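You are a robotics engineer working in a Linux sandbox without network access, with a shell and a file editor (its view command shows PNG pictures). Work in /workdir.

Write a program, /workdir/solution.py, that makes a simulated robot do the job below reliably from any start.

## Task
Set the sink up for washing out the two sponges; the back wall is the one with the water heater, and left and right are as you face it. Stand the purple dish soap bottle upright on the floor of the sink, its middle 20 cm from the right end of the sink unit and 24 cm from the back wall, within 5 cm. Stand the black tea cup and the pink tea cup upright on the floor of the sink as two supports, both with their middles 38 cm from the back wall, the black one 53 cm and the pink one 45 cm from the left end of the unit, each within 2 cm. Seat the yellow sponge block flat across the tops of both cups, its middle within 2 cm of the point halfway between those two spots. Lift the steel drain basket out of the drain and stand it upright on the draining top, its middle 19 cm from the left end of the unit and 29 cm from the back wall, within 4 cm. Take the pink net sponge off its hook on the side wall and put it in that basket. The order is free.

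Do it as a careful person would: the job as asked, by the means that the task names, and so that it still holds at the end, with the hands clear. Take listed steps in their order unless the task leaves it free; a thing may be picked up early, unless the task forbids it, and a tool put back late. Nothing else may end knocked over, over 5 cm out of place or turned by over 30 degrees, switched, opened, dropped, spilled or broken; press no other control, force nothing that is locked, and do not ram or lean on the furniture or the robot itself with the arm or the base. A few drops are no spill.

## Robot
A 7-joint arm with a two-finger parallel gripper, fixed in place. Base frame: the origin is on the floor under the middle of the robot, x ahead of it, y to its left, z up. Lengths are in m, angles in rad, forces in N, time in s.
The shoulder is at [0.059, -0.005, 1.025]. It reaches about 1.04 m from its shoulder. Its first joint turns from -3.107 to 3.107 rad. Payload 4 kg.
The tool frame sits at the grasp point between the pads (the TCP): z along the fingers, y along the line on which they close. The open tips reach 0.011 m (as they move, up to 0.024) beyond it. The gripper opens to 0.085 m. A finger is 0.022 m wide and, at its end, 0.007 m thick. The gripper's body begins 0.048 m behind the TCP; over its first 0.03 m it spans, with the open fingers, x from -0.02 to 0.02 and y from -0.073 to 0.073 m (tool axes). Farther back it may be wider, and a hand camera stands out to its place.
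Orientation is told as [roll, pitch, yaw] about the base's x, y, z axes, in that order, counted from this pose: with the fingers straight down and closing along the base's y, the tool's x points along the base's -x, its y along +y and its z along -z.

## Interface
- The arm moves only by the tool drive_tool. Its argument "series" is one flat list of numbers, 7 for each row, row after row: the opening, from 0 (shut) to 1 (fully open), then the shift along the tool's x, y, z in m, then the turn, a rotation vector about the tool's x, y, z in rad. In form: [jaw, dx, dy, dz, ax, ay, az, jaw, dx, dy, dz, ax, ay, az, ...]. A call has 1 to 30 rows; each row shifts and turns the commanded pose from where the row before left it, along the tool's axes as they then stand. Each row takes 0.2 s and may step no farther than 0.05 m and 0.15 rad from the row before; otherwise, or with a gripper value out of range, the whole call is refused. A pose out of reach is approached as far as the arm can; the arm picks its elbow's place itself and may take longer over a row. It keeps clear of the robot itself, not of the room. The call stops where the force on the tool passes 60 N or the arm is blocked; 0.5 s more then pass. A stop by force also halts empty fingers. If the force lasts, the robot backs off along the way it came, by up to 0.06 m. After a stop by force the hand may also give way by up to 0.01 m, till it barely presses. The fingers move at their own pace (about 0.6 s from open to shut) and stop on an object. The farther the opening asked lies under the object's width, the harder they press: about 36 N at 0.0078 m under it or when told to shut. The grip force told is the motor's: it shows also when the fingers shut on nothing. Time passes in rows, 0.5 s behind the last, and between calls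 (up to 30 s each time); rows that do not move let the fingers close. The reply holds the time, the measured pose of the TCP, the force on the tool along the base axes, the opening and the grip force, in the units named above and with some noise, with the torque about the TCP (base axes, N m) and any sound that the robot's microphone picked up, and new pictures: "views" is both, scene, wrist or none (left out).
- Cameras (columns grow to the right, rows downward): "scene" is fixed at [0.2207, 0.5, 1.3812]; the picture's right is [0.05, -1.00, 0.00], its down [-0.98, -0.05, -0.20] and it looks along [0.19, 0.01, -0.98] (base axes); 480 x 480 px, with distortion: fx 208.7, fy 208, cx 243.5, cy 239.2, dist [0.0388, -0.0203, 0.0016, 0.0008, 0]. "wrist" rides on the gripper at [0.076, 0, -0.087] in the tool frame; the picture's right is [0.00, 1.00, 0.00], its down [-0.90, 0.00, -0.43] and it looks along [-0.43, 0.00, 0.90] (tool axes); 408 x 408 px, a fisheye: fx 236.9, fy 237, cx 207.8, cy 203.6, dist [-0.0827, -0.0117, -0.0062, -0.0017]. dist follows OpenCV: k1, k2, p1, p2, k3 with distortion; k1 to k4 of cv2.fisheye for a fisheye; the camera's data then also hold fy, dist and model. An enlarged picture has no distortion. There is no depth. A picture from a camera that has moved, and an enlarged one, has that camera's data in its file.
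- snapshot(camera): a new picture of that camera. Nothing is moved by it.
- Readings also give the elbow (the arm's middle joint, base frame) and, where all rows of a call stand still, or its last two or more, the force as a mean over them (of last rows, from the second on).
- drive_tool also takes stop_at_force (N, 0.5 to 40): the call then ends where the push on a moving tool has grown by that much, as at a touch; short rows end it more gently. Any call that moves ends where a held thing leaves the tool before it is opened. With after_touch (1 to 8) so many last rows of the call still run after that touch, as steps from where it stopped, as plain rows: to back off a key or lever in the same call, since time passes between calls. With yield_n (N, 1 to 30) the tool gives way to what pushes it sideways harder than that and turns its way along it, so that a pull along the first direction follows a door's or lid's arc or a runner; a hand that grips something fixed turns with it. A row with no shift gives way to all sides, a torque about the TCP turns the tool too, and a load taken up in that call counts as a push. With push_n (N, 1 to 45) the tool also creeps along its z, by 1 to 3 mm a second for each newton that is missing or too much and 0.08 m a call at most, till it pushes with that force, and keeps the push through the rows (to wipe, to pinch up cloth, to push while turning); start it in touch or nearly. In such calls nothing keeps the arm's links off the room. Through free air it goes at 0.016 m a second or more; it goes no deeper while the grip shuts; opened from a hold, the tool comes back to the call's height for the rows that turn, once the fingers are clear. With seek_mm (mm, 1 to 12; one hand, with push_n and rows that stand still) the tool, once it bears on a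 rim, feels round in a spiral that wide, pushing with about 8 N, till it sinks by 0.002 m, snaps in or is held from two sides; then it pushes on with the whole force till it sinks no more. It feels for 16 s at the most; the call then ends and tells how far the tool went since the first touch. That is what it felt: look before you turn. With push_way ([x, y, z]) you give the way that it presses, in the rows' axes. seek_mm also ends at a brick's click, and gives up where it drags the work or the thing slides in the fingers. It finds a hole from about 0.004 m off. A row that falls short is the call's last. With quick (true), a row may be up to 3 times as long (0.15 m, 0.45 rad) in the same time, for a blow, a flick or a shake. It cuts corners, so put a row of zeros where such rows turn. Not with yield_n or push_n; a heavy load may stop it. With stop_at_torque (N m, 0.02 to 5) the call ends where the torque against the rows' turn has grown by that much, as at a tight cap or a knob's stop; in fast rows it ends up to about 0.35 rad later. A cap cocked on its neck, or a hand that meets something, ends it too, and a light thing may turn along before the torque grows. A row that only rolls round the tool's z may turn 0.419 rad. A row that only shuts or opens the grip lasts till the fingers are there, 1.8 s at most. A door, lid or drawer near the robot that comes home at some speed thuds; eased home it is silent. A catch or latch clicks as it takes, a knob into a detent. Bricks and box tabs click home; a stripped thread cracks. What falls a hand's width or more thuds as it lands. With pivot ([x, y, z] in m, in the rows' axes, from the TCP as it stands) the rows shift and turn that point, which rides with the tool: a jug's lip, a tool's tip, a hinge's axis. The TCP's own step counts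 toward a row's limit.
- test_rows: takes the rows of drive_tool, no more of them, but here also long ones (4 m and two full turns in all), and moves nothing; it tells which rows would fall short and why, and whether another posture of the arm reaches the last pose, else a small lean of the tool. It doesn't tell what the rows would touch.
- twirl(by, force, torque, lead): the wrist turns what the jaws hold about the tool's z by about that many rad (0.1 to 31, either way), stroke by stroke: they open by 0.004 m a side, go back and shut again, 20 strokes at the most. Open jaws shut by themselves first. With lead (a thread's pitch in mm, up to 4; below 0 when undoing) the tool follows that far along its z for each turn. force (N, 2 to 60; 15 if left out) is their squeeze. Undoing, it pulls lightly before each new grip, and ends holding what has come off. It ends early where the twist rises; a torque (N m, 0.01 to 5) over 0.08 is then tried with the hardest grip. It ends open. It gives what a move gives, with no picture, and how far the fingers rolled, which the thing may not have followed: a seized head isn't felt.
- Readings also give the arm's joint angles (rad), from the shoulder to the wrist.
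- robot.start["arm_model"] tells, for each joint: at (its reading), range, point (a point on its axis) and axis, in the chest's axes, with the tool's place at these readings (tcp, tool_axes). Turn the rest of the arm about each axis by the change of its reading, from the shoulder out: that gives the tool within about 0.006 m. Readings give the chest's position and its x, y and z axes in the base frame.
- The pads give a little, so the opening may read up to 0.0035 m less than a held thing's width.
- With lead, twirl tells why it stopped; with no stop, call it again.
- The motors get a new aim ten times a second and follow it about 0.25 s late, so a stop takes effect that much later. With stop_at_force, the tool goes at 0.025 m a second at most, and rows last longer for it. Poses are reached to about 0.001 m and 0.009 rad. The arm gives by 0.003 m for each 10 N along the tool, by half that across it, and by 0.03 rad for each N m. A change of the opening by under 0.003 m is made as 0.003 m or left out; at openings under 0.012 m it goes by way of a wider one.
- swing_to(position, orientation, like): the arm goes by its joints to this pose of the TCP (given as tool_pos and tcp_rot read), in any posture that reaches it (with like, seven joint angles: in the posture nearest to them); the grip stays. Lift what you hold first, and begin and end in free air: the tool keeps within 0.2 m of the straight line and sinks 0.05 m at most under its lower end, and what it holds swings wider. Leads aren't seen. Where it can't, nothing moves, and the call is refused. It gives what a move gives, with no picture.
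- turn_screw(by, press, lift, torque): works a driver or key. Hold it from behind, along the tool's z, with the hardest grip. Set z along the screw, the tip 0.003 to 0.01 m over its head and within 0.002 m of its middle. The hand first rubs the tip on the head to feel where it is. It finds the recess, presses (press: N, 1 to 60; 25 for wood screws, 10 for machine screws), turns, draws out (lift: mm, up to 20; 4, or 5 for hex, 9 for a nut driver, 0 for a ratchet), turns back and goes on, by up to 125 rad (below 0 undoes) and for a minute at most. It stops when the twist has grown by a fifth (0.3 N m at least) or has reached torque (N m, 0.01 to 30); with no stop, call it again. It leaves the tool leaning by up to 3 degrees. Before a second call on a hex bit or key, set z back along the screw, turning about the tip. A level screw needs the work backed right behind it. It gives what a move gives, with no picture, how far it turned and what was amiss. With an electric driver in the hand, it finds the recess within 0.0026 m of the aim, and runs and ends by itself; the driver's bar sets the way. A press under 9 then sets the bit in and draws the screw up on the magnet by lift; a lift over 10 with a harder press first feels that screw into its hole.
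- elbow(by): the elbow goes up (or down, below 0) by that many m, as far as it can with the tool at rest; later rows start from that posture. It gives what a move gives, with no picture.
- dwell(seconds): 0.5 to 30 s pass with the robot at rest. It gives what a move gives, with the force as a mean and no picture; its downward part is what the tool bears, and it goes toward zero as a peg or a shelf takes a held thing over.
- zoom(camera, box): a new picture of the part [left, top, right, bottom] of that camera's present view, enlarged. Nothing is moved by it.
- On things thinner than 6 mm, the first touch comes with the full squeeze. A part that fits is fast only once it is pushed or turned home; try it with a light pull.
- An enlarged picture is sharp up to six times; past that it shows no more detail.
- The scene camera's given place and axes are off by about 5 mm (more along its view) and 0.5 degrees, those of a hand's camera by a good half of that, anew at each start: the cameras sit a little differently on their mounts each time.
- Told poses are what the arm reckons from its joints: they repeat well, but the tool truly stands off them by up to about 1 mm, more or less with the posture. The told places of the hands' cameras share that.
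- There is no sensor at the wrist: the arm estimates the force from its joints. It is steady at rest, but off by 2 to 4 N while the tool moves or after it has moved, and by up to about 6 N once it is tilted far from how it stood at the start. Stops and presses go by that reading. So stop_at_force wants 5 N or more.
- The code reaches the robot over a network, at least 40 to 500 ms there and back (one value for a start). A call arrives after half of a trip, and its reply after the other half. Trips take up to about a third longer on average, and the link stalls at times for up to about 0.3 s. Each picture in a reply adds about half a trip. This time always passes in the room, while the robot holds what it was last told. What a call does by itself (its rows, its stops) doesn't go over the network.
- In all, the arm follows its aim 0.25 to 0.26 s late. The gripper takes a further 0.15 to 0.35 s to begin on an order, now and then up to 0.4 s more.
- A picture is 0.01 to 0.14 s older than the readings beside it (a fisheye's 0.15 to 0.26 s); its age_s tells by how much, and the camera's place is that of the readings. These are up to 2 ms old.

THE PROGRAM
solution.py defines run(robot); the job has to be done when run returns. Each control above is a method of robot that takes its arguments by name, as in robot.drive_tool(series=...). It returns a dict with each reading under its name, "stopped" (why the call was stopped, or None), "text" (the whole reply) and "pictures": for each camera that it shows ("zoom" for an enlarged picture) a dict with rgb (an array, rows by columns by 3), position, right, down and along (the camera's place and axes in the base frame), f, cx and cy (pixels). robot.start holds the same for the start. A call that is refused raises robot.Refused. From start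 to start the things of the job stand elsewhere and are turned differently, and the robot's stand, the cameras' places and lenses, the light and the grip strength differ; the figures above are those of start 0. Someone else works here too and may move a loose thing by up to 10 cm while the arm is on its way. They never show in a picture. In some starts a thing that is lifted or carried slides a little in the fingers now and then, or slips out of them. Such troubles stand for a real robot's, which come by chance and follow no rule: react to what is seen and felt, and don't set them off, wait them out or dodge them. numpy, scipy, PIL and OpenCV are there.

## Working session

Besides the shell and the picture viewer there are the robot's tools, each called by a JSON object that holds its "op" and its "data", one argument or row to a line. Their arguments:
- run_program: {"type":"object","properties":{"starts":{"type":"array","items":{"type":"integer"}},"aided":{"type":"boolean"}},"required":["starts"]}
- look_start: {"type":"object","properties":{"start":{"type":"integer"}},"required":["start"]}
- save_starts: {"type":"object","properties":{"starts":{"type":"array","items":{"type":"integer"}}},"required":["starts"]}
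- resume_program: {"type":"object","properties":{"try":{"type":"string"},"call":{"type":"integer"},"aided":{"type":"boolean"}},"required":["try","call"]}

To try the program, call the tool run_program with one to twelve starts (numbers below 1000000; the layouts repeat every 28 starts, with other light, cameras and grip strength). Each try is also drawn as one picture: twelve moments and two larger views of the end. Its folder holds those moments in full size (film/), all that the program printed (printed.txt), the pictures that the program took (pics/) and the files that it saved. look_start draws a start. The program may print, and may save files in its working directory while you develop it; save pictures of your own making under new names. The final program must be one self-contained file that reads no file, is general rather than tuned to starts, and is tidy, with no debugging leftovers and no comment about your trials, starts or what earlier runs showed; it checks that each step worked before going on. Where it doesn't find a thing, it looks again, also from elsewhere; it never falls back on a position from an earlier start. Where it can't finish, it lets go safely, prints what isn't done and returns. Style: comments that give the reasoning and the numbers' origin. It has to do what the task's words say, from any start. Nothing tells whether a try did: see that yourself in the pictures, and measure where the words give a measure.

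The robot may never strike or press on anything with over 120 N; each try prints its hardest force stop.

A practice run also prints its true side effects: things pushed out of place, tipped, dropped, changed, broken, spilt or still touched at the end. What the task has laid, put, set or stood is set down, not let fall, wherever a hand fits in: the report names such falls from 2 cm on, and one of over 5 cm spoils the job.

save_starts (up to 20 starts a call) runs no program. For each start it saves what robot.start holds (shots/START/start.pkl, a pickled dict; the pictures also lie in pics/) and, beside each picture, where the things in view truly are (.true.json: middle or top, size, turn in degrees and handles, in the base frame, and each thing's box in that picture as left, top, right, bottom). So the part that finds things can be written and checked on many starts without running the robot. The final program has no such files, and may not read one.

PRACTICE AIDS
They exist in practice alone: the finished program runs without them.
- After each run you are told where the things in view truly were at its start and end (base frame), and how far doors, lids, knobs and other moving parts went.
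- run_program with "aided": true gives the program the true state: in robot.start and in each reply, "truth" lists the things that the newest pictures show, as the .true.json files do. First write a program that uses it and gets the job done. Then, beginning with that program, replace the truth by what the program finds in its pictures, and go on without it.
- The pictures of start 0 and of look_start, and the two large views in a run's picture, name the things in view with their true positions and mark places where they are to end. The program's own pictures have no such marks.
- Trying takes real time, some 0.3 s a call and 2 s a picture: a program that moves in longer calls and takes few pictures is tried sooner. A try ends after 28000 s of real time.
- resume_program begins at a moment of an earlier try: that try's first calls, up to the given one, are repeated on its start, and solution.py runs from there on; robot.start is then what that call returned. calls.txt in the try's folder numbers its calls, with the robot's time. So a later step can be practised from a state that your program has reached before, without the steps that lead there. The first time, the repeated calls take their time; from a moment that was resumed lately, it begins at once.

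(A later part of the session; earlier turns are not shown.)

```bash
cd /workdir; cat src/c_things.py
```

```text
# ------------------------------------------------------------------------------------------------
# The loose things
# ------------------------------------------------------------------------------------------------
PALM = 0.030    # a thing that reaches farther behind the TCP meets the links, and the tips curl in


def rings(sections):
    """Points round a shape given as rounded rectangles: (z, half in x, half in y, corner radius)."""
    arc = heading(np.arange(16) * 22.5 + 11.25)
    return np.vstack([arc * c + np.sign(arc) * [a - c, b - c, 0] + z * UP for z, a, b, c in sections])


def hoop(poses, radius, z):
    """Points on a circle round each pose's axis, and the circle's direction at them."""
    out = heading(np.arange(0, 360, 10))
    return placed(poses, out * radius + z * UP), np.cross(UP, out) @ np.swapaxes(poses[..., :3, :3], -1, -2)


def tilt_of(pose):
    return np.degrees(np.arccos(np.clip(pose[..., 2, 2], -1, 1)))


def peaks(values, grid, count):
    """The grid's points where the values have their highest local maxima."""
    tops = (values == ndimage.maximum_filter(values, 7)) & (values > 0.1)
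    return grid[tops][np.argsort(-values[tops])[:count]]


# The ways in which a fit may shift (m) and turn (degrees) a thing, as its first steps.
ON_GROUND = np.array([[0.004, 0, 0, 0, 0, 0], [0, 0.004, 0, 0, 0, 0], [0, 0, 0, 0, 0, 8]])
ON_WALL = np.array([[0, 0.004, 0, 0, 0, 0], [0, 0, 0.004, 0, 0, 0]])


class Thing:
    """A loose thing. Its own frame has the origin in the middle of its foot and z along its axis."""

    sections = ()
    colour = None
    opening, squeeze = 0.085, 0.0   # the fingers' gap to go round it, and the gap asked for to hold it
    soft = False
    supports = ()                   # the things that it is to end on or in
    stances = [turn(X, 0)]          # the ways in which it can stand or lie
    yaws = np.arange(0, 180, 30)    # the turns on the ground that a search tries
    alike = np.array([0, 180])      # the turns about its axis that leave it as it is

    def __init__(self, name):
        self.name, self.pose, self.lost = name, None, True
        self.points = rings(self.sections)
        self.height, *self.half, self.corner = np.max(self.sections, 0)

    @property
    def middle(self):
        return self.pose[:3, 3] + self.pose[:3, 2] * self.height / 2

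    def distance(self, points):
        local = (points - self.middle) @ self.pose[:3, :3]
        return past_corner(outside(local, self.half, self.corner),
                           np.abs(local[..., 2]) - self.height / 2)

    def stands_at(self, spot, within):
        return norm(self.pose[:3, 3] - spot) < within and tilt_of(self.pose) < 10

    def lies(self):
        return tilt_of(self.pose) > 45

    def rests(self):
        """Its poses on level ground, with its middle over the origin."""
        poses = np.array(self.stances) @ shift(-UP * self.height / 2)
        return shift(-placed(poses, self.points)[..., 2].min(1)[:, None] * UP) @ poses

    def nearest_rest(self, pose):
        rests = (self.rests()[:, None] @ turn(UP, self.alike)).reshape(-1, 4, 4)
        return rests[np.argmax(np.round(rests[:, 2, :3] @ pose[2, :3], 6))]

    def at_rest(self, pose, level=None):
        """The pose that it settles in when it is let go in this one."""
        rest, middle = self.nearest_rest(pose), placed(pose, UP[None] * self.height / 2)[0]
        if level is None:
            bottom = placed(pose, self.points)[:, 2].min()
            level = min([DRAIN_SEAT_Z, *(z for z, _ in self.grounds(middle))], key=lambda z: abs(z - bottom))
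        return shift([*middle[:2], level]) @ turn(UP, bearing((pose @ inv(rest))[:3, 0])) @ rest

    def way_off(self):
        """The shifts that free it, if lifting it straight up does not."""
        return []

    # ---- Finding it ---------------------------------------------------------------------------
    def cover(self, view):
        """The outlines between which it hides what is behind it."""
        return [view.outline(placed(self.pose, self.points), [0.003])[0][0]]

    def cues(self, view, poses):
        """Its colour has to be just inside its outline and not just outside."""
        rims, _ = view.outline(placed(poses, self.points), [-0.009, -0.002, 0.009, 0.002])
        return [view.contrast(view.colours[self.colour], rims[:, :2], rims[:, 2:])]

    def score(self, view, poses):
        """The mean of its cues over the points seen, lowered where only a few of them are seen."""
        value, seen = np.mean([[part.reshape(len(poses), -1).mean(1) for part in cue]
                               for cue in self.cues(view, poses)], 0)
        return value / (seen + 0.15)

    def promise(self, view, grid, stance):
        """How likely each point of a level grid is to be its middle."""
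        return cv2.GaussianBlur(view.sample(view.colours[self.colour] * view.clear, grid), (0, 0), 6)

    def grounds(self, points):
        """The levels that it may rest on, each with those of the points where it would fit."""
        r = min(self.half)
        fits = (norm(points[..., :2] - DRAIN) > DRAIN_RADIUS + r) & (points[..., 0] < RIGHT_END - r)
        return [(TOP_Z, fits & (inside_bowl(points) < 0)), (FLOOR_Z, fits & (inside_bowl(points) > r))]

    def guesses(self, view):
        """Groups of poses that are worth a closer look, each with the ways of its fit."""
        grid = plane_grid([(LEFT_END + RIGHT_END) / 2, 0, 0], [0.48, 0.24], 0.003)
        # Only a thing that was seen and then lost may have fallen over.
        rests = self.rests()[:1] if self.pose is None else self.rests() if self.lost else [self.nearest_rest(self.pose)]
        for rest in rests:
            rise = placed(rest, UP[None] * self.height / 2)[0]
            yaws = self.yaws if tilt_of(rest) < 10 else np.arange(0, 360, 20)
            for level, there in self.grounds(grid):
                feet = grid + UP * level
                for foot in peaks(self.promise(view, feet + rise, rest) * there, feet, 4):
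                    poses = self.near(shift(foot), 2 * ON_GROUND, 1)[:, None] @ turn(UP, yaws) @ rest
                    yield poses.reshape(-1, 4, 4), ON_GROUND

    def near(self, pose, ways, reach):
        """Poses round this one, up to so many first steps of the first two ways from it."""
        return shift(plane_grid(np.zeros(3), reach, 1)[..., :2].reshape(-1, 2) @ ways[:2, :3]) @ pose

    def fit(self, view, guesses, ways):
        """The pose near the best of the guesses that the view bears out best, and its score."""
        start = guesses[self.score(view, guesses).argmax()]
        middle = shift(placed(start, UP[None] * self.height / 2)[0])

        def moved(amounts):
            twists = amounts @ ways
            return shift(twists[..., :3]) @ middle @ turn(twists[..., 3:]) @ inv(middle) @ start

        amounts, score = climb(lambda rows: self.score(view, moved(rows)), np.ones(len(ways)), 3)
        return moved(amounts), score

    def sightings(self, view):
        """The fits of all guesses, the one round its last known pose first."""
        groups = list(self.guesses(view))
        if self.pose is not None:
            groups.insert(0, (self.near(self.pose, ON_GROUND, 3), ON_GROUND))
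        return [self.fit(view, *group) for group in groups]

    def find(self, view):
        """Its pose if the view shows it, else None.

        A thing scores 0.5 to 0.85 in plain view, and reflections and the like reach 0.44. Less is
        enough where it was last. Unless it is lost it is within the 10 cm that it may be moved.
        """
        best, least = None, 0.47
        for pose, score in self.sightings(view):
            way = np.inf if self.pose is None else norm(pose[:3, 3] - self.pose[:3, 3])
            score += 0.14 * (way < 0.025 or pose[2, 3] < FLOOR_Z - 0.05)
            if score > least and (self.lost or way < 0.13):
                best, least = pose, score
        if best is None or self.lost:
            return best
        # Of the poses that look alike, the one nearest to the last keeps a chosen grip valid.
        alike = best @ turn(UP, self.alike)
        return alike[np.argmax(alike[:, :3, 0] @ self.pose[:3, 0])]

    def imprint(self, view, grid):
        """What it looks like on a grid, and where that is seen. Shadows leave its colour as it is."""
        return view.sample(view.colours[self.colour], grid) - 0.5, view.sample(view.clear, grid)


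# Grips from the side, for a thing that has fallen over.
LYING_PITCHES = (55, 70, 85, 100, -55, -75, -90)


def deep_grip(top, half_length, side, pitch, short):
    """The hand, stopping short of a thing's axis, as far down as the near edge of its top allows."""
    a = np.radians(abs(pitch))
    depth = (PALM + short - half_length * np.sin(a)) / np.cos(a)
    return backed(hand_pose(UP * (top - depth), side, pitch), short)


class Bottle(Thing):
    sections = [(0, 0.020, 0.011, 0.004), (0.008, 0.028, 0.019, 0.011), (0.143, 0.028, 0.019, 0.011),
                (0.152, 0.020, 0.011, 0.004), (0.189, 0.006, 0.006, 0.006)]
    colour = "purple"
    stances = [turn(X, 0), turn(X, 90), turn(Y, 90)]

    def cues(self, view, poses):
        """As for the others, but for the body alone and where the white cap does not hide it."""
        body = self.points[self.points[:, 2] < 0.16]
        rims, _ = view.outline(placed(poses, body), [-0.006, -0.002, 0.006, 0.002])
        value, seen = view.contrast(view.colours[self.colour], rims[:, :2], rims[:, 2:])
        sight, cap = rims[:, :2] - view.position, placed(poses, UP[None] * 0.165)[:, None] - view.position
        free = norm(np.cross(sight, cap)) > 0.018 * norm(sight)
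        return [(value * free, seen * (0.3 + 0.7 * free))]

    def grips(self):
        """By the body rather than the cap, which leaves it room to slide."""
        for side, (length, width) in zip((0, 90, 180, 270), 2 * [self.half, self.half[::-1]]):
            for pitch, reluctance in ((40, 0), (55, 0.1)):
                yield deep_grip(0.155, length, side, pitch, 0.012), 2 * width, reluctance
            for pitch in LYING_PITCHES:
                yield backed(hand_pose(UP * 0.11, side, pitch), 0.012), 2 * width, 1.5

    def goals(self):
        return shift(BOTTLE_SPOT) @ turn(UP, np.arange(0, 360, 15))

    def done(self):
        return self.stands_at(BOTTLE_SPOT, 0.03)


class Round(Thing):
    """A thing without a colour of its own, found by its rim."""

    def promise(self, view, grid, stance):
        rims = grid + UP * self.height / 2
        return outline_votes(edges_on_grid(view, rims)[0], circle(self.corner - 0.002), 0.003)

    def imprint(self, view, grid):
        edges, seen = edges_on_grid(view, grid)
        return edges, seen * (norm(grid - grid.mean((0, 1))) < self.corner + 0.005)


class Cup(Round):
    sections = [(0, 0.024, 0.024, 0.024), (0.02, 0.029, 0.029, 0.029), (0.078, 0.0325, 0.0325, 0.0325)]
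    stances = [turn(X, 0), turn(X, 86.5)]
    yaws, alike = np.zeros(1), np.arange(360)

    def __init__(self, name, spot, pink):
        super().__init__(name)
        self.spot, self.pink = spot, pink

    def tone(self, view):
        """What sets its outside off from the steel: that is all that shows of a cup that lies."""
        return view.red / 0.08 if self.pink else (np.median(view.light) - view.light) / 0.25

    def promise(self, view, grid, stance):
        if tilt_of(stance) < 45:
            return super().promise(view, grid, stance)
        tone = view.sample(self.tone(view) * view.clear, grid)
        return cv2.GaussianBlur(tone, (0, 0), 6) - cv2.GaussianBlur(tone, (0, 0), 15)

    def cues(self, view, poses):
        """Inside, both cups are a warmer grey than the steel and grow darker with depth. The pink
        one's rim is lighter and redder than that, the black one's darker."""
        rims, way = view.outline(placed(poses, self.points), [0, -0.003, 0.003])
        outline = view.trace(rims[:, 0], way)
        if tilt_of(poses[0]) > 45:
            return [outline, view.contrast(self.tone(view), rims[:, 1], rims[:, 2])]
        deep, inner, rim, around = (hoop(poses, r, self.height)[0] for r in (0.02, 0.0255, 0.0305, 0.039))
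        light, red = view.light / 0.15, view.red / 0.04
        cues = [outline, view.trace(*hoop(poses, self.corner, self.height)), view.contrast(light, inner, deep)]
        if self.pink:
            return [*cues, view.contrast(light, rim, inner), *2 * [view.contrast(red, rim, inner)]]
        return [*cues, view.contrast(red, inner, around), *2 * [view.contrast(light, inner, rim)]]

    def grips(self):
        """At a pitch of 25 the camera looks straight into the cup."""
        for side in range(0, 360, 15):
            for pitch, reluctance in ((25, 0), (10, 0.3), (40, 0.2)):
                yield deep_grip(self.height, self.corner, side, pitch, 0.004), 0.063, reluctance
            for pitch in LYING_PITCHES:
                yield backed(hand_pose(UP * 0.057, side, pitch), 0.008), 0.063, 1.5

    def goals(self):
        return shift(self.spot) @ turn(UP, np.arange(0, 360, 15))

    def done(self):
        return self.stands_at(self.spot, 0.009)


class Basket(Round):
    """Its x runs along the bail, a wire that spans the basket just over the rim."""

    sections = [(0, 0.048, 0.048, 0.048), (0.07, 0.06, 0.06, 0.06), (0.076, 0.046, 0.002, 0.002)]
    opening = 0.03
    yaws = np.arange(0, 180, 6)

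    def cues(self, view, poses):
        """The wire is brighter than what is on either side of it."""
        wire = np.outer(np.linspace(-0.042, 0.042, 24), X) + UP * (self.height - 0.001)
        return [view.trace(*hoop(poses, 0.06, 0.07)),
                *(view.contrast(view.light / 0.5, placed(poses, wire), placed(poses, wire + side * Y))
                  for side in (-0.005, 0.005))]

    def cover(self, view):
        return [*super().cover(view), hoop(self.pose, 0.058, 0.07)[0]]

    def guesses(self, view):
        yield from super().guesses(view)
        slack = plane_grid([*DRAIN, DRAIN_SEAT_Z], 0.006, 0.003).reshape(-1, 1, 3)
        yield (shift(slack) @ turn(UP, self.yaws)).reshape(-1, 4, 4), ON_GROUND

    def grips(self):
        """The hand rolls about the wire to keep off the heater's outlet above the drain."""
        for side in (0, 180):
            for roll in (-21, 0, 21):
                yield backed(hand_pose(UP * self.height, side, 0.0, roll), 0.006), 0.0036, 0

    def goals(self):
        """With the bail so, the hand that brings the net sponge has room over the bowl."""
        return shift(BASKET_SPOT) @ turn(UP, np.array([60, 75, 240, 255]))

    def done(self):
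        return self.stands_at(BASKET_SPOT, 0.025)


class Net(Thing):
    """The net sponge, a pillow. Its x is its thickness and its z points to the ring."""

    sections = [(0, 0.003, 0.023, 0.003), (0.015, 0.010, 0.029, 0.010), (0.04, 0.017, 0.034, 0.012),
                (0.092, 0.017, 0.034, 0.012), (0.106, 0.015, 0.023, 0.012), (0.12, 0.004, 0.005, 0.004)]
    colour, squeeze, soft = "pink", 0.038, True
    stances = [turn(Y, 90), turn(Y, 0)]     # upright it stays only in the basket

    def __init__(self, name, basket):
        super().__init__(name)
        self.supports = [basket]

    def guesses(self, view):
        """On its hook it hangs flat before the right wall, its middle 2.3 cm from the unit's end.
        A level view tells its height there; the steep ones from close by then tell the rest."""
        yield from super().guesses(view)
        wall = plane_grid(np.zeros(3), 0.3, 0.003)[..., [2, 0, 1]] + [RIGHT_END - 0.023, 0, TOP_Z + 0.4]
        for middle in peaks(self.promise(view, wall, None), wall, 2):
            sight = middle - view.position
            if self.lost and sight[0] > 0.85 * norm(sight):
                yield self.near(shift(middle - UP * self.height / 2), ON_WALL, 4), ON_WALL

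    def hangs(self):
        return self.middle[2] > TOP_Z + 0.2

    def way_off(self):
        """Up till the ring is slack, then out and up along the hook's rising end."""
        steps = [(0, 0.006), (0.008, 0.008), (0.018, 0.014), (0.05, 0.014)]
        return [[-out, 0, up] for out, up in steps] if self.hangs() else []

    def grips(self):
        """Above what will be inside the basket, and pitched so that the camera misses the hook."""
        for side in (0, 180):
            yield backed(hand_pose(UP * 0.088, side, 60.0), 0.007), 0.04, 0
            for pitch in LYING_PITCHES:     # where it lies flat, the tips have to stay off the ground
                yield backed(hand_pose(UP * 0.086, side, pitch), 0.012), 0.04, 1

    def goals(self):
        """Upright in either half of the basket, beside the bail."""
        halves = turn(UP, np.array([90, 270]))[:, None] @ shift([0.026, 0, 0.006])
        return (self.supports[0].pose @ halves @ turn(UP, np.array([0, 180]))).reshape(-1, 4, 4)

    def done(self):
        if self.supports[0].lost:
            return False
        offset = self.middle - self.supports[0].pose[:3, 3]
        return norm(offset[:2]) < 0.045 and 0 < offset[2] < 0.078


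class Block(Thing):
    sections = [(0, 0.049, 0.030, 0.004), (0.03, 0.049, 0.030, 0.004)]
    colour, squeeze, soft = "yellow", 0.044, True

    def __init__(self, name, cups):
        super().__init__(name)
        self.supports = cups
        self.spot = (BLACK_SPOT + PINK_SPOT) / 2 + UP * cups[0].height

    def grounds(self, points):
        return [*super().grounds(points), (self.spot[2], norm((points - self.spot)[..., :2]) < 0.05)]

    def grips(self):
        """Across its width, with the tips just clear of what it lies on."""
        for side in (0, 180):
            for pitch, reluctance in ((0, 0), (20, 0.1), (-20, 0.3), (40, 0.5)):
                yield hand_pose(UP * 0.025, side, pitch), 0.044, reluctance

    def goals(self):
        return shift(self.spot) @ turn(UP, np.array([0, 180]))

    def done(self):
        return self.stands_at(self.spot, 0.011) and abs(self.pose[1, 0]) < 0.25


class Hold:
    """A thing in the fingers. Its looks right after the grip tell later how far it has slid."""

    def __init__(self, thing, hand, view):
        self.thing = thing
        self.pose = self.first_pose = inv(hand) @ thing.pose        # in the tool frame
        # The camera sees little more than its top, which is some 2 cm over the TCP at the most.
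        level = min(placed(thing.pose, thing.points)[:, 2].max(), hand[2, 3] + 0.022)
        grid = plane_grid([*thing.middle[:2], level], 0.06, 0.0008)
        self.grid, self.imprint = placed(inv(hand), grid), thing.imprint(view, grid)

    @property
    def slide(self):
        return norm(self.pose[:3, 3] - self.first_pose[:3, 3])

    def update(self, hand, view):
        """Finds the slide, down or along the pads, that makes it look most as it did."""
        ways, (first, first_seen) = np.array([-UP, np.cross(hand[:3, 1], UP)]), self.imprint

        def likeness(slide):
            now, seen = self.thing.imprint(view, placed(hand, self.grid) + slide @ ways)
            a, b = (image.ravel() * (seen * first_seen).ravel() for image in (first, now))
            return np.vdot(a, b).real / (norm(a) * norm(b) + 1e-9) - (slide[0] < 0)

        start = max(np.outer(np.arange(0, 0.05, 0.002), [1, 0]), key=likeness)
        change, _ = climb(lambda rows: np.array([likeness(start + r) for r in rows]), [0.002, 0.001], 1)
        self.pose = shift((start + change) @ ways @ hand[:3, :3]) @ self.first_pose
```

```bash
cd /workdir; cat src/d_arm.py
```

```text
# ------------------------------------------------------------------------------------------------
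# The room, the hand, and ways of the one through the other
# ------------------------------------------------------------------------------------------------
FITTINGS = [            # fixed things as rods: one end, the other end, radius
    ((-0.027, 0.079, 0.91), (-0.033, 0.090, 0.99), 0.027),      # the heater's outlet and its lever
    ((-0.033, 0.090, 0.99), (-0.124, 0.121, 1.00), 0.022),      # its hose
    ((-0.124, 0.121, 1.00), (-0.240, 0.180, 0.97), 0.022),
    ((0.040, 0.220, 0.93), (0.135, 0.140, 0.91), 0.018),        # the cold tap's spout
]
LID = np.array([-0.564, 0.182]), 0.069, 0.826       # the drain's lid on the top: middle, radius, top
FULL_GAP = 0.085
UPPER_ARM, FOREARM, HAND_LENGTH = 0.42, 0.314, 0.31     # between the joints of the arm's model
MARGIN = 0.04           # kept on the way: a held thing may slide down by some 3 cm unnoticed


def room_distance(points):
    """The signed distance of points from the unit, the walls and all that is fixed to them."""
    x, y, z = np.moveaxis(points, -1, 0)
    # The bowl's wall draws in by 1.5 cm at half depth, and a chamfer stands for its fillet.
    wall, floor = inside_bowl(points) - 0.015 * np.clip((TOP_Z - z) / 0.08, 0, 1), z - FLOOR_Z
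    distances = [
        past_corner(wall, z - TOP_Z), past_corner((wall + floor - 0.03) / np.sqrt(2), z - TOP_Z),
        past_corner(DRAIN_RADIUS - norm(points[..., :2] - DRAIN), floor),
        past_corner(norm(points[..., :2] - LID[0]) - LID[1], z - LID[2]),
        x - (LEFT_END - 0.008), RIGHT_END + 0.002 - x, 0.255 - y,       # walls and back ledge
        past_corner(0.19 - y, 0.85 - z),                                # taps, cocks and pipes
        past_corner(past_corner(0.145 - y, 1.0 - z), np.abs(x + 0.25) - 0.15),      # heater
        past_corner(past_corner(0.03 - y, 1.3 - z), x + 0.41)]                      # cloths
    for a, b, radius in FITTINGS:
        offset, along = points - a, np.subtract(b, a)
        share = np.clip(offset @ along / (along @ along), 0, 1)
        distances.append(norm(offset - share[..., None] * along) - radius)
    return np.min(distances, 0)


def hand_balls(gap):
    """Balls (x, y, z, radius; tool frame) that cover the fingers, the camera and the wrist."""
    y, tip = gap / 2, 0.024 - 0.013 * (gap / FULL_GAP) ** 2     # the tips advance as they close
    side = [(-0.006, y + 0.004, tip - 0.005, 0.005), (0.006, y + 0.004, tip - 0.005, 0.005),
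            (0, y + 0.006, tip - 0.022, 0.010), (0, y + 0.012, tip - 0.043, 0.014),
            (0, 0.035 + 0.44 * y, -0.063, 0.020), (0, 0.043, -0.09, 0.021),
            (0, 0.018, -0.07, 0.022), (0.056, 0.026, -0.158, 0.026)]
    middle = [(0.076, 0, -0.092, 0.023), (0.05, 0, -0.112, 0.02), (0.06, 0, -0.158, 0.026),
              (0, 0, -0.115, 0.042), (-0.045, 0, -0.125, 0.02)]
    wrist = [(0, 0, z, 0.047) for z in (-0.16, -0.21, -0.26, -0.31)]
    return np.array(side + [(a, -b, c, r) for a, b, c, r in side] + middle + wrist)


def clearances(poses, balls, things):
    """For each pose and each of the balls that ride with it: the gap to the room and the things."""
    points = placed(poses, balls[:, :3])
    return np.min([room_distance(points), *(t.distance(points) for t in things)], 0) - balls[:, 3]


def hand_pose(position, side=0.0, pitch=0.0, roll=0.0):
    """The hand with its camera on that side (a bearing); with no pitch or roll it points down.

    Pitch leans the wrist back from the camera's side, so that the camera comes to lie on top.
    """
    lean = np.multiply.outer(roll, X) - np.multiply.outer(pitch, Y)
    return shift(position) @ turn(UP, side) @ turn(lean) @ np.diag([1.0, -1, -1, 1])


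def backed(pose, distance):
    """The hand's pose drawn back along its fingers."""
    return pose @ shift(np.multiply.outer(distance, -UP))


def hand_numbers(pose):
    """The arguments of hand_pose for a pose: x, y, z, side, pitch, roll.

    The side is counted from -90 to 270, so that no way leads the camera past the robot's own
    bearing, where the last joint ends.
    """
    up = pose[..., 2, :3] * [1, -1, -1]
    angle = np.degrees(np.arccos(np.clip(up[..., 2], -1, 1)))
    pitch, roll = (up[..., i] * angle / (norm(up[..., :2]) + 1e-12) for i in (0, 1))
    side = bearing((pose @ inv(hand_pose(np.zeros(3), 0.0, pitch, roll)))[..., :3, 0])
    return np.concatenate([pose[..., :3, 3], np.stack([wrapped(side - 90) + 90, pitch, roll], -1)], -1)


def from_numbers(numbers):
    return hand_pose(numbers[..., :3], *np.moveaxis(numbers[..., 3:], -1, 0))


HOME = hand_pose([-0.15, -0.17, 1.08], 180.0)   # free air in front of the unit's middle
STRAIGHT = hand_pose([-0.15, -0.10, 1.0], 90.0, 42.0)       # the same, with the wrist nearly straight


class Arm:
    """The robot, driven in the unit's frame."""

    def __init__(self, robot):
        self.robot, self.reply = robot, robot.start
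        self.frame = np.eye(4)                      # the unit's pose in the base frame
        self.opening = min(self.gap, FULL_GAP)      # what the fingers were last asked for

    @property
    def gap(self):
        return self.reply["finger_gap"]

    @property
    def hand(self):
        pose = shift(self.reply["tool_pos"])
        pose[:3, :3] = Rotation.from_euler("xyz", self.reply["tcp_rot"]).as_matrix() * [-1, 1, -1]
        return inv(self.frame) @ pose

    @property
    def shoulder(self):
        point = np.add(self.robot.start["arm_model"]["point"][1], self.reply["chest position"])
        return placed(inv(self.frame), point[None])[0]

    def holding(self):
        """The motor's force shows also when the fingers have shut on nothing, so the gap counts too."""
        return self.reply["grasp_force"] > 1 and self.gap > 0.0015

    def look(self):
        """A picture of the hand camera, taken once the hand is at rest."""
        return View(self.robot.snapshot(camera="wrist")["pictures"]["wrist"], self.frame, self.gap)

    def awkwardness(self, poses):
        """0 for poses that the arm takes with ease, elbow up; about 1 where it no longer can."""
        fingers = poses[..., :3, 2]
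        reach = poses[..., :3, 3] - HAND_LENGTH * fingers - self.shoulder
        span, level, out = norm(reach), norm(reach[..., :2]), bearing(reach)
        corner = (span ** 2 + FOREARM ** 2 - UPPER_ARM ** 2) / (2 * span * FOREARM)
        slope = np.arctan2(reach[..., 2], level) - np.arccos(np.clip(corner, -1, 1))
        ahead, aside = ((fingers * heading(out + a)).sum(-1) for a in (0, 90))
        along = ahead * np.cos(slope) + fingers[..., 2] * np.sin(slope)
        under = ahead * np.sin(slope) - fingers[..., 2] * np.cos(slope)
        excesses = [(span - 0.68) / 0.045, (0.30 - span) / 0.05,    # elbow straight, or folded
                    (0.18 - level) / 0.12,                          # wrist over the shoulder
                    (0.35 - under - np.abs(aside)) / 0.4,           # wrist straight or bent up
                    (-0.2 - along) / 0.2,                           # wrist folded
                    (np.abs(hand_numbers(poses)[..., 3] - out) - 130) / 35]     # last joint's ends
        return (np.maximum(excesses, 0) ** 2).sum(0)

    def follow(self, poses, **options):
        """Drives a row to each of the poses. Gives why it was stopped, or None."""
        for first in range(0, len(poses), 30):
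            chain = np.concatenate([[self.hand], poses[first:first + 30]])
            steps = inv(chain[:-1]) @ chain[1:]
            rows = np.column_stack([np.full(len(steps), self.opening / FULL_GAP), steps[:, :3, 3],
                                    np.radians(turn_of(steps))])
            self.reply = self.robot.drive_tool(series=rows.ravel().tolist(), **options)
            if self.reply["stopped"]:
                break
        return self.reply["stopped"]

    def line(self, target, step=0.01, **options):
        """Moves straight to the pose at an even pace, step m in a row."""
        start = self.hand
        way, spin = target[:3, 3] - start[:3, 3], turn_of(inv(start) @ target)
        count = int(max(norm(way) / step, norm(spin) / 3)) + 1
        shares = np.arange(1, count + 1) / count
        return self.follow(shift(np.outer(shares, way)) @ start @ turn(spin, shares), **options)

    def set_fingers(self, opening):
        """Five rows cover the gripper's delay and its whole stroke."""
        self.opening = opening
        self.follow(np.array([self.hand] * 5))

    def swing_home(self):
        """Goes to HOME by the joints, into the plain posture: elbow up, forearm not twisted."""
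        pose = self.frame @ HOME
        out = np.radians(bearing(pose[:3, 3]))
        like = [out, 0.2, 0.0, 1.55, 0.0, 1.4, np.radians(wrapped(bearing(pose[:3, 0]))) - out]
        angles = Rotation.from_matrix(pose[:3, :3] * [-1, 1, -1]).as_euler("xyz")
        self.reply = self.robot.swing_to(position=pose[:3, 3].tolist(), orientation=angles.tolist(),
                                         like=[float(a) for a in like])

    def raise_elbow(self):
        """Over many rows the elbow sinks to one side, where it would come near a wall."""
        elbow = placed(inv(self.frame), np.array([self.reply["elbow"]]))[0]
        out = bearing(backed(self.hand, HAND_LENGTH)[:3, 3] - self.shoulder)
        if abs((elbow - self.shoulder) @ heading(out + 90)) > 0.09:
            self.reply = self.robot.elbow(by=0.3)

    def twisted(self):
        """Whether the wrist is bent the other way or rolled far: its joints would soon end."""
        roll, bend = self.reply["joint angles"][4:6]
        return bend < -0.1 or abs(roll) > 2.6

    def plan(self, target, balls, things):
        """A short way to the pose that keeps MARGIN where it can, as a list of hand_numbers.

        The way is a chain of points that pull on each other like a rubber band, while all that
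        is too near pushes them off. So a held thing skims low over whatever is in its way.
        """
        scale = np.array([1, 1, 1, 0.002, 0.004, 0.004])    # m that a degree counts for
        start, end, home = hand_numbers(np.array([self.hand, target, HOME])) * scale
        length = norm(end - start) + 0.05
        count = int(np.clip(length / 0.025, 6, 32))

        def pressure(points):
            poses = from_numbers(points / scale)
            near = np.maximum(MARGIN - clearances(poses, balls, things), 0)
            return (1000 * (near ** 2).sum(-1) + 10 * self.awkwardness(poses)) * length / count

        def energy(inner):
            inner = inner.reshape(-1, 6)
            links = np.diff([start, *inner, end], axis=0)
            pressures = pressure(inner + 1e-5 * np.eye(7, 6, -1)[:, None])
            slope = (pressures[1:] - pressures[0]).T / 1e-5
            slope -= 2 * np.diff(links, axis=0) * count / length
            return (links ** 2).sum() * count / length + pressures[0].sum(), slope.ravel()

        shares = np.arange(1, count)[:, None] / count
        straight, bulge = start + shares * (end - start), 4 * shares * (1 - shares)
        ends = clearances(np.array([self.hand, target]), balls, things).min()
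        ways = []
        for detour in (0.1 * np.eye(6)[2], home - (start + end) / 2, np.zeros(6)):
            found = optimize.minimize(energy, (straight + bulge * detour).ravel(), jac=True,
                                      method="L-BFGS-B", options={"maxiter": 60, "ftol": 1e-4})
            way = np.array([start, *found.x.reshape(-1, 6), end]) / scale
            dense = from_numbers(between(way, np.linspace(0, count, 4 * count)))
            if clearances(dense, balls, things).min() > min(0.015, ends - 0.003):
                ways.append((found.fun, way))
                if found.fun < 2 * length:
                    break
        if not ways:
            raise Trouble("found no free way")
        return min(ways, key=lambda w: w[0])[1]

    def travel(self, target, balls, things, pace=1.0):
        """Goes to the pose round all that is in the way. Gives why it was stopped, or None."""
        way = self.plan(target, balls, things)
        links = np.diff(way, axis=0)
        # 2.8 cm or 5 degrees in a mean row: the fastest row is then still within the limits.
        rows = np.r_[0, np.cumsum(np.maximum(norm(links[:, :3]) / 0.028, norm(links[:, 3:]) / 5))]
        done = 0
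        while done < rows[-1]:
            # The calls are short enough to catch the elbow, which sinks fast if the wrist is straight.
            self.raise_elbow()
            most = (7 if abs(self.reply["joint angles"][5]) < 0.7 else 15) * pace
            stretch = (rows[-1] - done) / np.ceil((rows[-1] - done) / most)
            shares = np.linspace(0, 1, int(stretch / pace) + 4)[1:]
            eased = done + stretch * shares ** 2 * (3 - 2 * shares)
            poses = from_numbers(between(way, np.interp(eased, rows, np.arange(len(way)))))
            stopped, done = self.follow(poses), done + stretch + 1e-9
            if stopped:
                return stopped
            if norm(self.hand[:3, 3] - poses[-1, :3, 3]) > 0.008:
                return "the arm fell short"
        self.raise_elbow()
        return None


def between(rows, indices):
    """The rows of an array at indices that need not be whole."""
    return np.column_stack([np.interp(indices, np.arange(len(rows)), c) for c in rows.T])
```

```bash
cd /workdir; cat src/e_job.py
```

```text
# ------------------------------------------------------------------------------------------------
# The job
# ------------------------------------------------------------------------------------------------
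STAND_OFF = 0.09        # from here the camera has the whole thing in view and the tips are clear
SURVEY = [hand_pose([-0.05, -0.21, 1.04], 90.0, 27.0),      # the bowl
          hand_pose([-0.33, -0.12, 1.07], 140.0, 30.0),     # the draining top
          hand_pose([0.09, -0.10, 1.15], 10.0, 68.0)]        # the right wall
PLACES = [(-0.48, -0.08, TOP_Z), (-0.45, 0.1, TOP_Z), (-0.15, 0, FLOOR_Z), (0.15, 0, FLOOR_Z)]


def effort(start, ends):
    """What it costs to go from one pose of the hand to others: 1 for a metre or 300 degrees' turn."""
    change = hand_numbers(ends) - hand_numbers(start)
    return norm(change[:, :3]) + np.abs(change[:, 3]) / 300


class Job:
    def __init__(self, robot):
        self.robot, self.arm = robot, Arm(robot)
        cups = [Cup("pink cup", PINK_SPOT, pink=True), Cup("black cup", BLACK_SPOT, pink=False)]
        basket = Basket("drain basket")
        # The tall bottle goes first; the cups then clear the top for the basket.
        self.things = [Bottle("soap bottle"), *cups, basket, Net("net sponge", basket),
                       Block("yellow sponge", cups)]
        self.hold = None

    def run(self):
        try:
            self.find_unit()
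            self.survey()
            for _ in range(3):
                for thing in self.things:
                    self.settle(thing)
                self.survey()
                if not self.undone():
                    break
            self.go(HOME)
        except (Trouble, self.robot.Refused) as trouble:
            print(f"Stopped: {trouble}")
        print(f"Not done: {', '.join(self.undone())}" if self.undone() else "All is in place.")

    def undone(self):
        return [t.name for t in self.things if t.lost or not t.done()]

    def settle(self, thing):
        """Brings one thing to its place, with several attempts."""
        for _ in range(5):
            try:
                if thing.lost:
                    self.search(thing)
                if thing.done() or any(s.lost or not s.done() for s in thing.supports):
                    return
                for other in self.in_the_way(thing):
                    self.move(other, aside=True)
                # A thing that has fallen over may first have to be stood up where there is more room.
                self.move(thing, aside=thing.lies() and not self.best_grip(thing, thing.goals()))
            except (Trouble, self.robot.Refused) as trouble:
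                print(f"{thing.name}: {trouble}")
                thing.lost = True       # whatever went wrong, it is worth a new look
                if self.hold:
                    self.put_aside()

    # ---- Looking ------------------------------------------------------------------------------
    def find_unit(self):
        """A first guess leads the hand over the bowl, where the whole rim has to bear it out."""
        shots = [(self.robot.start["pictures"]["wrist"], self.arm.gap)]
        for _ in range(3):
            self.arm.frame = guess_sink([View(picture, np.eye(4), gap) for picture, gap in shots])
            self.arm.frame = self.arm.frame @ fit_sink(View(shots[0][0], self.arm.frame, shots[0][1]))[0]
            self.arm.swing_home()
            self.go(SURVEY[0])
            view = self.arm.look()
            correction, score = fit_sink(view)
            if score > 0.55:
                self.arm.frame = self.arm.frame @ correction
                return
            shots = [(view.picture, view.gap), *shots,
                     (self.robot.snapshot(camera="scene")["pictures"]["scene"], None)]
        raise Trouble("the sink unit was not found")

    def locate(self, thing, view, slack=0.0):
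        """Whether the view shows the thing.

        With slack, the view is a chance one, from afar or of a part of the thing. It then undoes
        what is known only if the thing is off by over that much and fits far better there.
        """
        hiders = [other for other in self.others(thing) if not other.lost and (
            thing.lost or norm(other.middle - view.position) < norm(thing.middle - view.position) + 0.04)]
        view = view.without(hiders)
        pose = thing.find(view)
        if pose is None:
            return False
        if slack and not thing.lost:
            old, new = thing.score(view, np.array([thing.pose, pose]))
            if norm(pose[:3, 3] - thing.pose[:3, 3]) < slack or new < old + 0.25:
                return True
        thing.pose, thing.lost = pose, False
        return True

    def observe(self, things):
        """Takes a picture and gives those of the things that it shows."""
        view = self.arm.look()
        return [thing for thing in things if self.locate(thing, view, slack=0.014)]

    def survey(self):
        """Looks the unit over. What is not seen, or seems to have left its goal, counts as lost
        and will get a closer look. A thing that rests in its place vouches for its supports."""
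        finished = [thing for thing in self.things if not thing.lost and thing.done()]
        unseen = [t for t in self.things if not any(t in top.supports for top in finished)]
        for pose in SURVEY:
            if unseen:
                self.go(pose)
                seen = self.observe(unseen)
                unseen = [thing for thing in unseen if thing not in seen]
        for thing in unseen + [thing for thing in finished if not thing.done()]:
            thing.lost = True

    def search(self, thing):
        """Looks where the thing was last, then all over the unit, from two sides each."""
        last = [] if thing.pose is None else self.viewpoints(thing.middle, 0.2)
        for pose in [*last, *SURVEY, *(p for place in PLACES for p in self.viewpoints(place, 0.28))]:
            self.go(pose)
            if self.locate(thing, self.arm.look()):
                return
        raise Trouble("not found")

    def viewpoints(self, point, distance):
        poses = backed(hand_pose(point, np.arange(0, 181, 45), np.array([[10], [30], [60]])), distance)
        costs = self.hardship(poses, [FULL_GAP], self.others()) + [[0.1], [0], [0.5]]
        return [poses[costs[:, i].argmin(), i] for i in np.argsort(costs.min(0))[:2]
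                if np.isfinite(costs[:, i].min())]

    # ---- Choosing and moving ------------------------------------------------------------------
    def others(self, *left_out):
        """The things to keep clear of; a lost one still counts where it was last."""
        held = self.hold and self.hold.thing
        return [t for t in self.things if t.pose is not None and t not in (held, *left_out)]

    def load(self):
        """The held thing as balls of no size, in the tool frame."""
        points = placed(self.hold.pose, self.hold.thing.points[::2]) if self.hold else np.zeros((0, 3))
        return np.column_stack([points, np.zeros(len(points))])

    def go(self, pose):
        """Takes the hand to a pose. If it is stopped, it looks round from HOME and tries again."""
        if norm(pose - self.arm.hand).max() < 0.002:
            return
        if self.arm.twisted() and not self.hold and not self.travel(STRAIGHT):
            with contextlib.suppress(self.robot.Refused):
                self.arm.swing_home()       # only a straight wrist unwinds without a wide swing
        stopped = self.travel(pose)
        if stopped and not self.travel(HOME):
            self.observe([thing for thing in self.others() if not thing.lost])
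            stopped = self.travel(pose)
        if stopped:
            raise Trouble(stopped)

    def travel(self, pose):
        balls = np.vstack([hand_balls(self.arm.gap), self.load()])
        stopped = self.arm.travel(pose, balls, self.others(), pace=0.8 if self.hold else 1.0)
        if stopped and self.hold:
            self.check_hold()
        return stopped

    def hardship(self, poses, gaps, things):
        """How hard it is for the hand to work at these poses and to come and go along its fingers."""
        balls = np.vstack([hand_balls(gap) for gap in gaps])
        line = backed(poses[..., None, :, :], np.linspace(0, STAND_OFF, 4))
        room = clearances(line, balls, things)
        # The fingers have to go near the ground; the thicker a part, the farther it should keep off.
        wanted = np.maximum(1.3 * balls[:, 3], 0.012)
        tight = (np.maximum(1 - room / wanted, 0) ** 2).max((-1, -2))
        awkward = self.arm.awkwardness(line).max(-1)
        return np.where((tight > 1) | (awkward > 1.5), np.inf, 3 * tight + 3 * awkward)

    def best_grip(self, thing, goals, left_out=()):
        """The grip that suits best both where the thing is and where it is to go, or None."""
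        choices, obstacles = [], self.others(thing, *thing.supports, *left_out)
        for grip, width, cost in thing.grips():
            pick, places, gaps = thing.pose @ grip, goals @ grip, (thing.opening, width)
            cost += self.hardship(pick, gaps, obstacles)
            if np.isfinite(cost):
                cost += np.min(self.hardship(places, gaps, obstacles) + effort(pick, places))
                choices.append((cost, grip, width))
        cost, *choice = min(choices, key=lambda choice: choice[0], default=[np.inf])
        return choice if np.isfinite(cost) else None

    def best_place(self, goals):
        """The hand's pose for the best of the held thing's goals."""
        thing, places = self.hold.thing, goals @ inv(self.hold.pose)
        costs = effort(self.arm.hand, places)
        costs += self.hardship(places, (thing.opening, self.arm.gap), self.others(*thing.supports))
        if not np.isfinite(costs.min()):
            raise Trouble("no room for the hand at the goal")
        return places[costs.argmin()]

    def above(self, pose):
        """The lowest pose straight over this one from which the held thing is free to travel."""
        poses = shift(np.outer(np.arange(0.04, 0.16, 0.01), UP)) @ pose
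        room = clearances(poses, self.load(), self.others()).min(-1)
        return poses[np.argmax(room >= min(0.025, room.max() - 0.003))]

    def in_the_way(self, thing):
        """What rests on the thing or at its goal, else a neighbour that leaves the hand no room."""
        goals, others = thing.goals(), self.others(thing, *thing.supports)
        points = placed(np.array([shift(0.01 * UP) @ thing.pose, goals[0]]), thing.points)
        found = [other for other in others if other.distance(points).min() < 0.002]
        if not found and not self.best_grip(thing, goals):
            found = [other for other in others if self.best_grip(thing, goals, [other])][:1]
        return found

    def free_spots(self, thing):
        """Poses for the thing on flat ground that is clear of the others and of the goals to come."""
        spots = plane_grid([(LEFT_END + RIGHT_END) / 2, 0, 0], [0.48, 0.24], 0.04).reshape(-1, 3)
        spots[:, 2] = ground_z(spots)
        free = (np.abs(inside_bowl(spots)) > 0.07) & (spots[:, 1] > FRONT_EDGE + 0.07)
        free &= (room_distance(spots + 0.07 * UP) > 0.065) & (norm(spots[:, :2] - DRAIN) > 0.13)
        for other in self.others(thing):
            free &= other.distance(spots + 0.03 * UP) > 0.08
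        if not thing.lies():    # one that is only being stood up will not stay
            for spot in (BOTTLE_SPOT, BLACK_SPOT, PINK_SPOT, BASKET_SPOT):
                free &= norm(spots - spot) > 0.11
        if not free.any():
            raise Trouble(f"no free spot for the {thing.name}")
        poses = shift(spots[free])[:, None] @ turn(UP, np.arange(0, 360, 30)) @ thing.rests()[0]
        return poses.reshape(-1, 4, 4)

    # ---- Handling -----------------------------------------------------------------------------
    def move(self, thing, aside=False):
        """Takes the thing to its goal, or else out of the way."""
        goals = self.free_spots(thing) if aside else thing.goals()
        self.pick(thing, goals)
        self.lift()
        if thing.supports and not aside:
            self.check_supports(self.best_place(goals))
            goals = thing.goals()
        self.carry(goals)
        self.let_go()
        if not self.locate(thing, self.arm.look()):
            thing.lost = True

    def pick(self, thing, goals):
        for _ in range(4):
            choice = self.best_grip(thing, goals)
            if not choice:
                raise Trouble("no room for the hand")
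            grip, width = choice
            self.arm.opening = thing.opening
            self.go(backed(thing.pose @ grip, STAND_OFF))
            if self.close_in(thing, grip):
                break
            if thing.lost:
                self.search(thing)
        else:
            raise Trouble("could not get the fingers round it")
        self.arm.set_fingers(thing.squeeze)
        if abs(self.arm.gap - width) > min(0.008, 0.6 * width) or not self.arm.holding():
            self.withdraw(thing)
            raise Trouble("the fingers did not close on it")
        hand = self.arm.hand
        thing.pose = shift(hand[:3, 1] * (inv(grip) - inv(hand) @ thing.pose)[1, 3]) @ thing.pose
        self.hold = Hold(thing, hand, self.arm.look())      # the fingers have centred it

    def close_in(self, thing, grip):
        """Brings the fingers round the thing in stages, with a look at each: it may be moved at
        any time. Backs off and gives False if it is no longer where the hand is going."""
        start = self.arm.hand
        for distance, slack in ((STAND_OFF / 2, 0.02), (0, 0.008)):
            if not self.grip_is_open(thing, grip, slack):
                break
            if self.arm.line(backed(thing.pose @ grip, distance), step=0.005, stop_at_force=10):
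                break
        else:
            if self.grip_is_open(thing, grip, 0.007):
                return True
        self.arm.line(start)
        return False

    def grip_is_open(self, thing, grip, slack):
        """Looks whether the thing is still in place, within slack, and no other in the hand's way."""
        expected, view = thing.pose @ grip, self.arm.look()
        if not self.locate(thing, view):
            thing.lost = True
            return False
        for other in self.others(thing):
            if not other.lost and norm(other.middle - thing.middle) < 0.25:
                self.locate(other, view, slack=0.02)
        change = inv(expected) @ thing.pose @ grip
        room = clearances(thing.pose @ grip, hand_balls(self.arm.gap), self.others(thing, *thing.supports))
        return norm(change[:3, 3]) < slack and norm(turn_of(change)) < 10 + 500 * slack and room.min() > -0.003

    def check_hold(self):
        """Measures how the thing now sits in the fingers."""
        thing = self.hold.thing
        if not self.arm.holding():
            pose, self.hold = self.arm.hand @ self.hold.pose, None
            thing.pose, thing.lost = thing.at_rest(pose, ground_z(pose[:3, 3])), True
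            self.withdraw(thing)
            raise Trouble("it slipped out of the fingers")
        self.hold.update(self.arm.hand, self.arm.look())

    def lift(self):
        thing, start = self.hold.thing, self.arm.hand
        if thing.way_off():
            self.unhook([shift(step) @ start for step in thing.way_off()])
            return
        stopped = self.arm.line(self.above(start))
        self.check_hold()
        if stopped or self.hold.slide > 0.015:
            self.set_down(shift(thing.pose[:3, 3] - (self.arm.hand @ self.hold.pose)[:3, 3]) @ self.arm.hand)
            self.let_go()
            raise Trouble("it did not come up well, so it is gripped anew")

    def unhook(self, poses):
        """A ring that stays on its hook pulls with over 10 N at the end; the noise is up to 4 N."""
        start, before = self.arm.hand, np.array(self.arm.reply["wrist_force"])
        for pose in poses:
            self.arm.line(pose, step=0.003)
        if self.arm.holding() and norm(self.arm.reply["wrist_force"] - before) > 8:
            self.arm.line(start, step=0.003)
            thing, self.hold = self.hold.thing, None
            self.withdraw(thing)
            raise Trouble("it did not come off the hook")
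        self.check_hold()

    def check_supports(self, place):
        """Looks at what the held thing is to go on: that too may have been moved. From 14 cm short
        of the goal and with the hand upright, the camera sees past the thing."""
        supports, side = self.hold.thing.supports, hand_numbers(place)[3]
        self.go(hand_pose(place[:3, 3] + 0.13 * UP - 0.14 * heading(side), side, 15.0))
        self.observe(supports)
        if not all(support.done() for support in supports):
            raise Trouble("what it goes on is out of place")

    def carry(self, goals):
        for _ in range(4):
            self.go(self.above(self.best_place(goals)))
            before = self.hold.pose
            self.check_hold()
            if norm((self.hold.pose - before)[:3, 3]) < 0.012:
                break
        self.set_down(self.best_place(goals))

    def set_down(self, target):
        self.arm.line(shift(UP * (self.arm.hand[2, 3] - target[2, 3])) @ target)
        if not self.lower(target) or self.arm.hand[2, 3] > target[2, 3] + 0.02:
            self.arm.line(self.above(target))
            raise Trouble("did not feel the ground where it should be")

    def lower(self, target):
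        """Lowers the held thing to about that pose, and gives whether something then bears it.
        A sponge gives too little force to be felt, and goes just to its height."""
        soft, heights = self.hold.thing.soft, [np.inf]
        for _ in range(4):
            stopped = self.arm.line(shift(-UP * (0.002 if soft else 0.02)) @ target, step=0.0025, stop_at_force=7)
            if not self.arm.holding():
                self.check_hold()
            if not stopped or "blocked" in stopped:
                return soft and not stopped
            # An early stop may be noise in the force; a second one at the same height is not.
            heights.append(self.arm.hand[2, 3] - target[2, 3])
            if heights[-1] < 0.004 or heights[-2] - heights[-1] < 0.002:
                return True
        return False

    def let_go(self):
        thing = self.hold.thing
        thing.pose, self.hold = thing.at_rest(self.arm.hand @ self.hold.pose), None
        self.withdraw(thing)

    def withdraw(self, thing):
        self.arm.set_fingers(thing.opening)
        self.arm.line(backed(self.arm.hand, STAND_OFF), step=0.015)

    def put_aside(self):
        """Gets rid of the held thing without a fall: on a free spot, else on what is under it."""
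        thing = self.hold.thing
        thing.pose = self.arm.hand @ self.hold.pose
        try:
            self.carry(self.free_spots(thing))
        except (Trouble, self.robot.Refused):
            if not self.hold:
                return
            self.arm.raise_elbow()
            points = placed(self.arm.hand, self.load()[:, :3])
            if not self.lower(shift(-UP * (points[:, 2] - ground_z(points)).min()) @ self.arm.hand):
                raise Trouble(f"the {thing.name} cannot be let go without a fall") from None
        self.let_go()


def run(robot):
    Job(robot).run()
```

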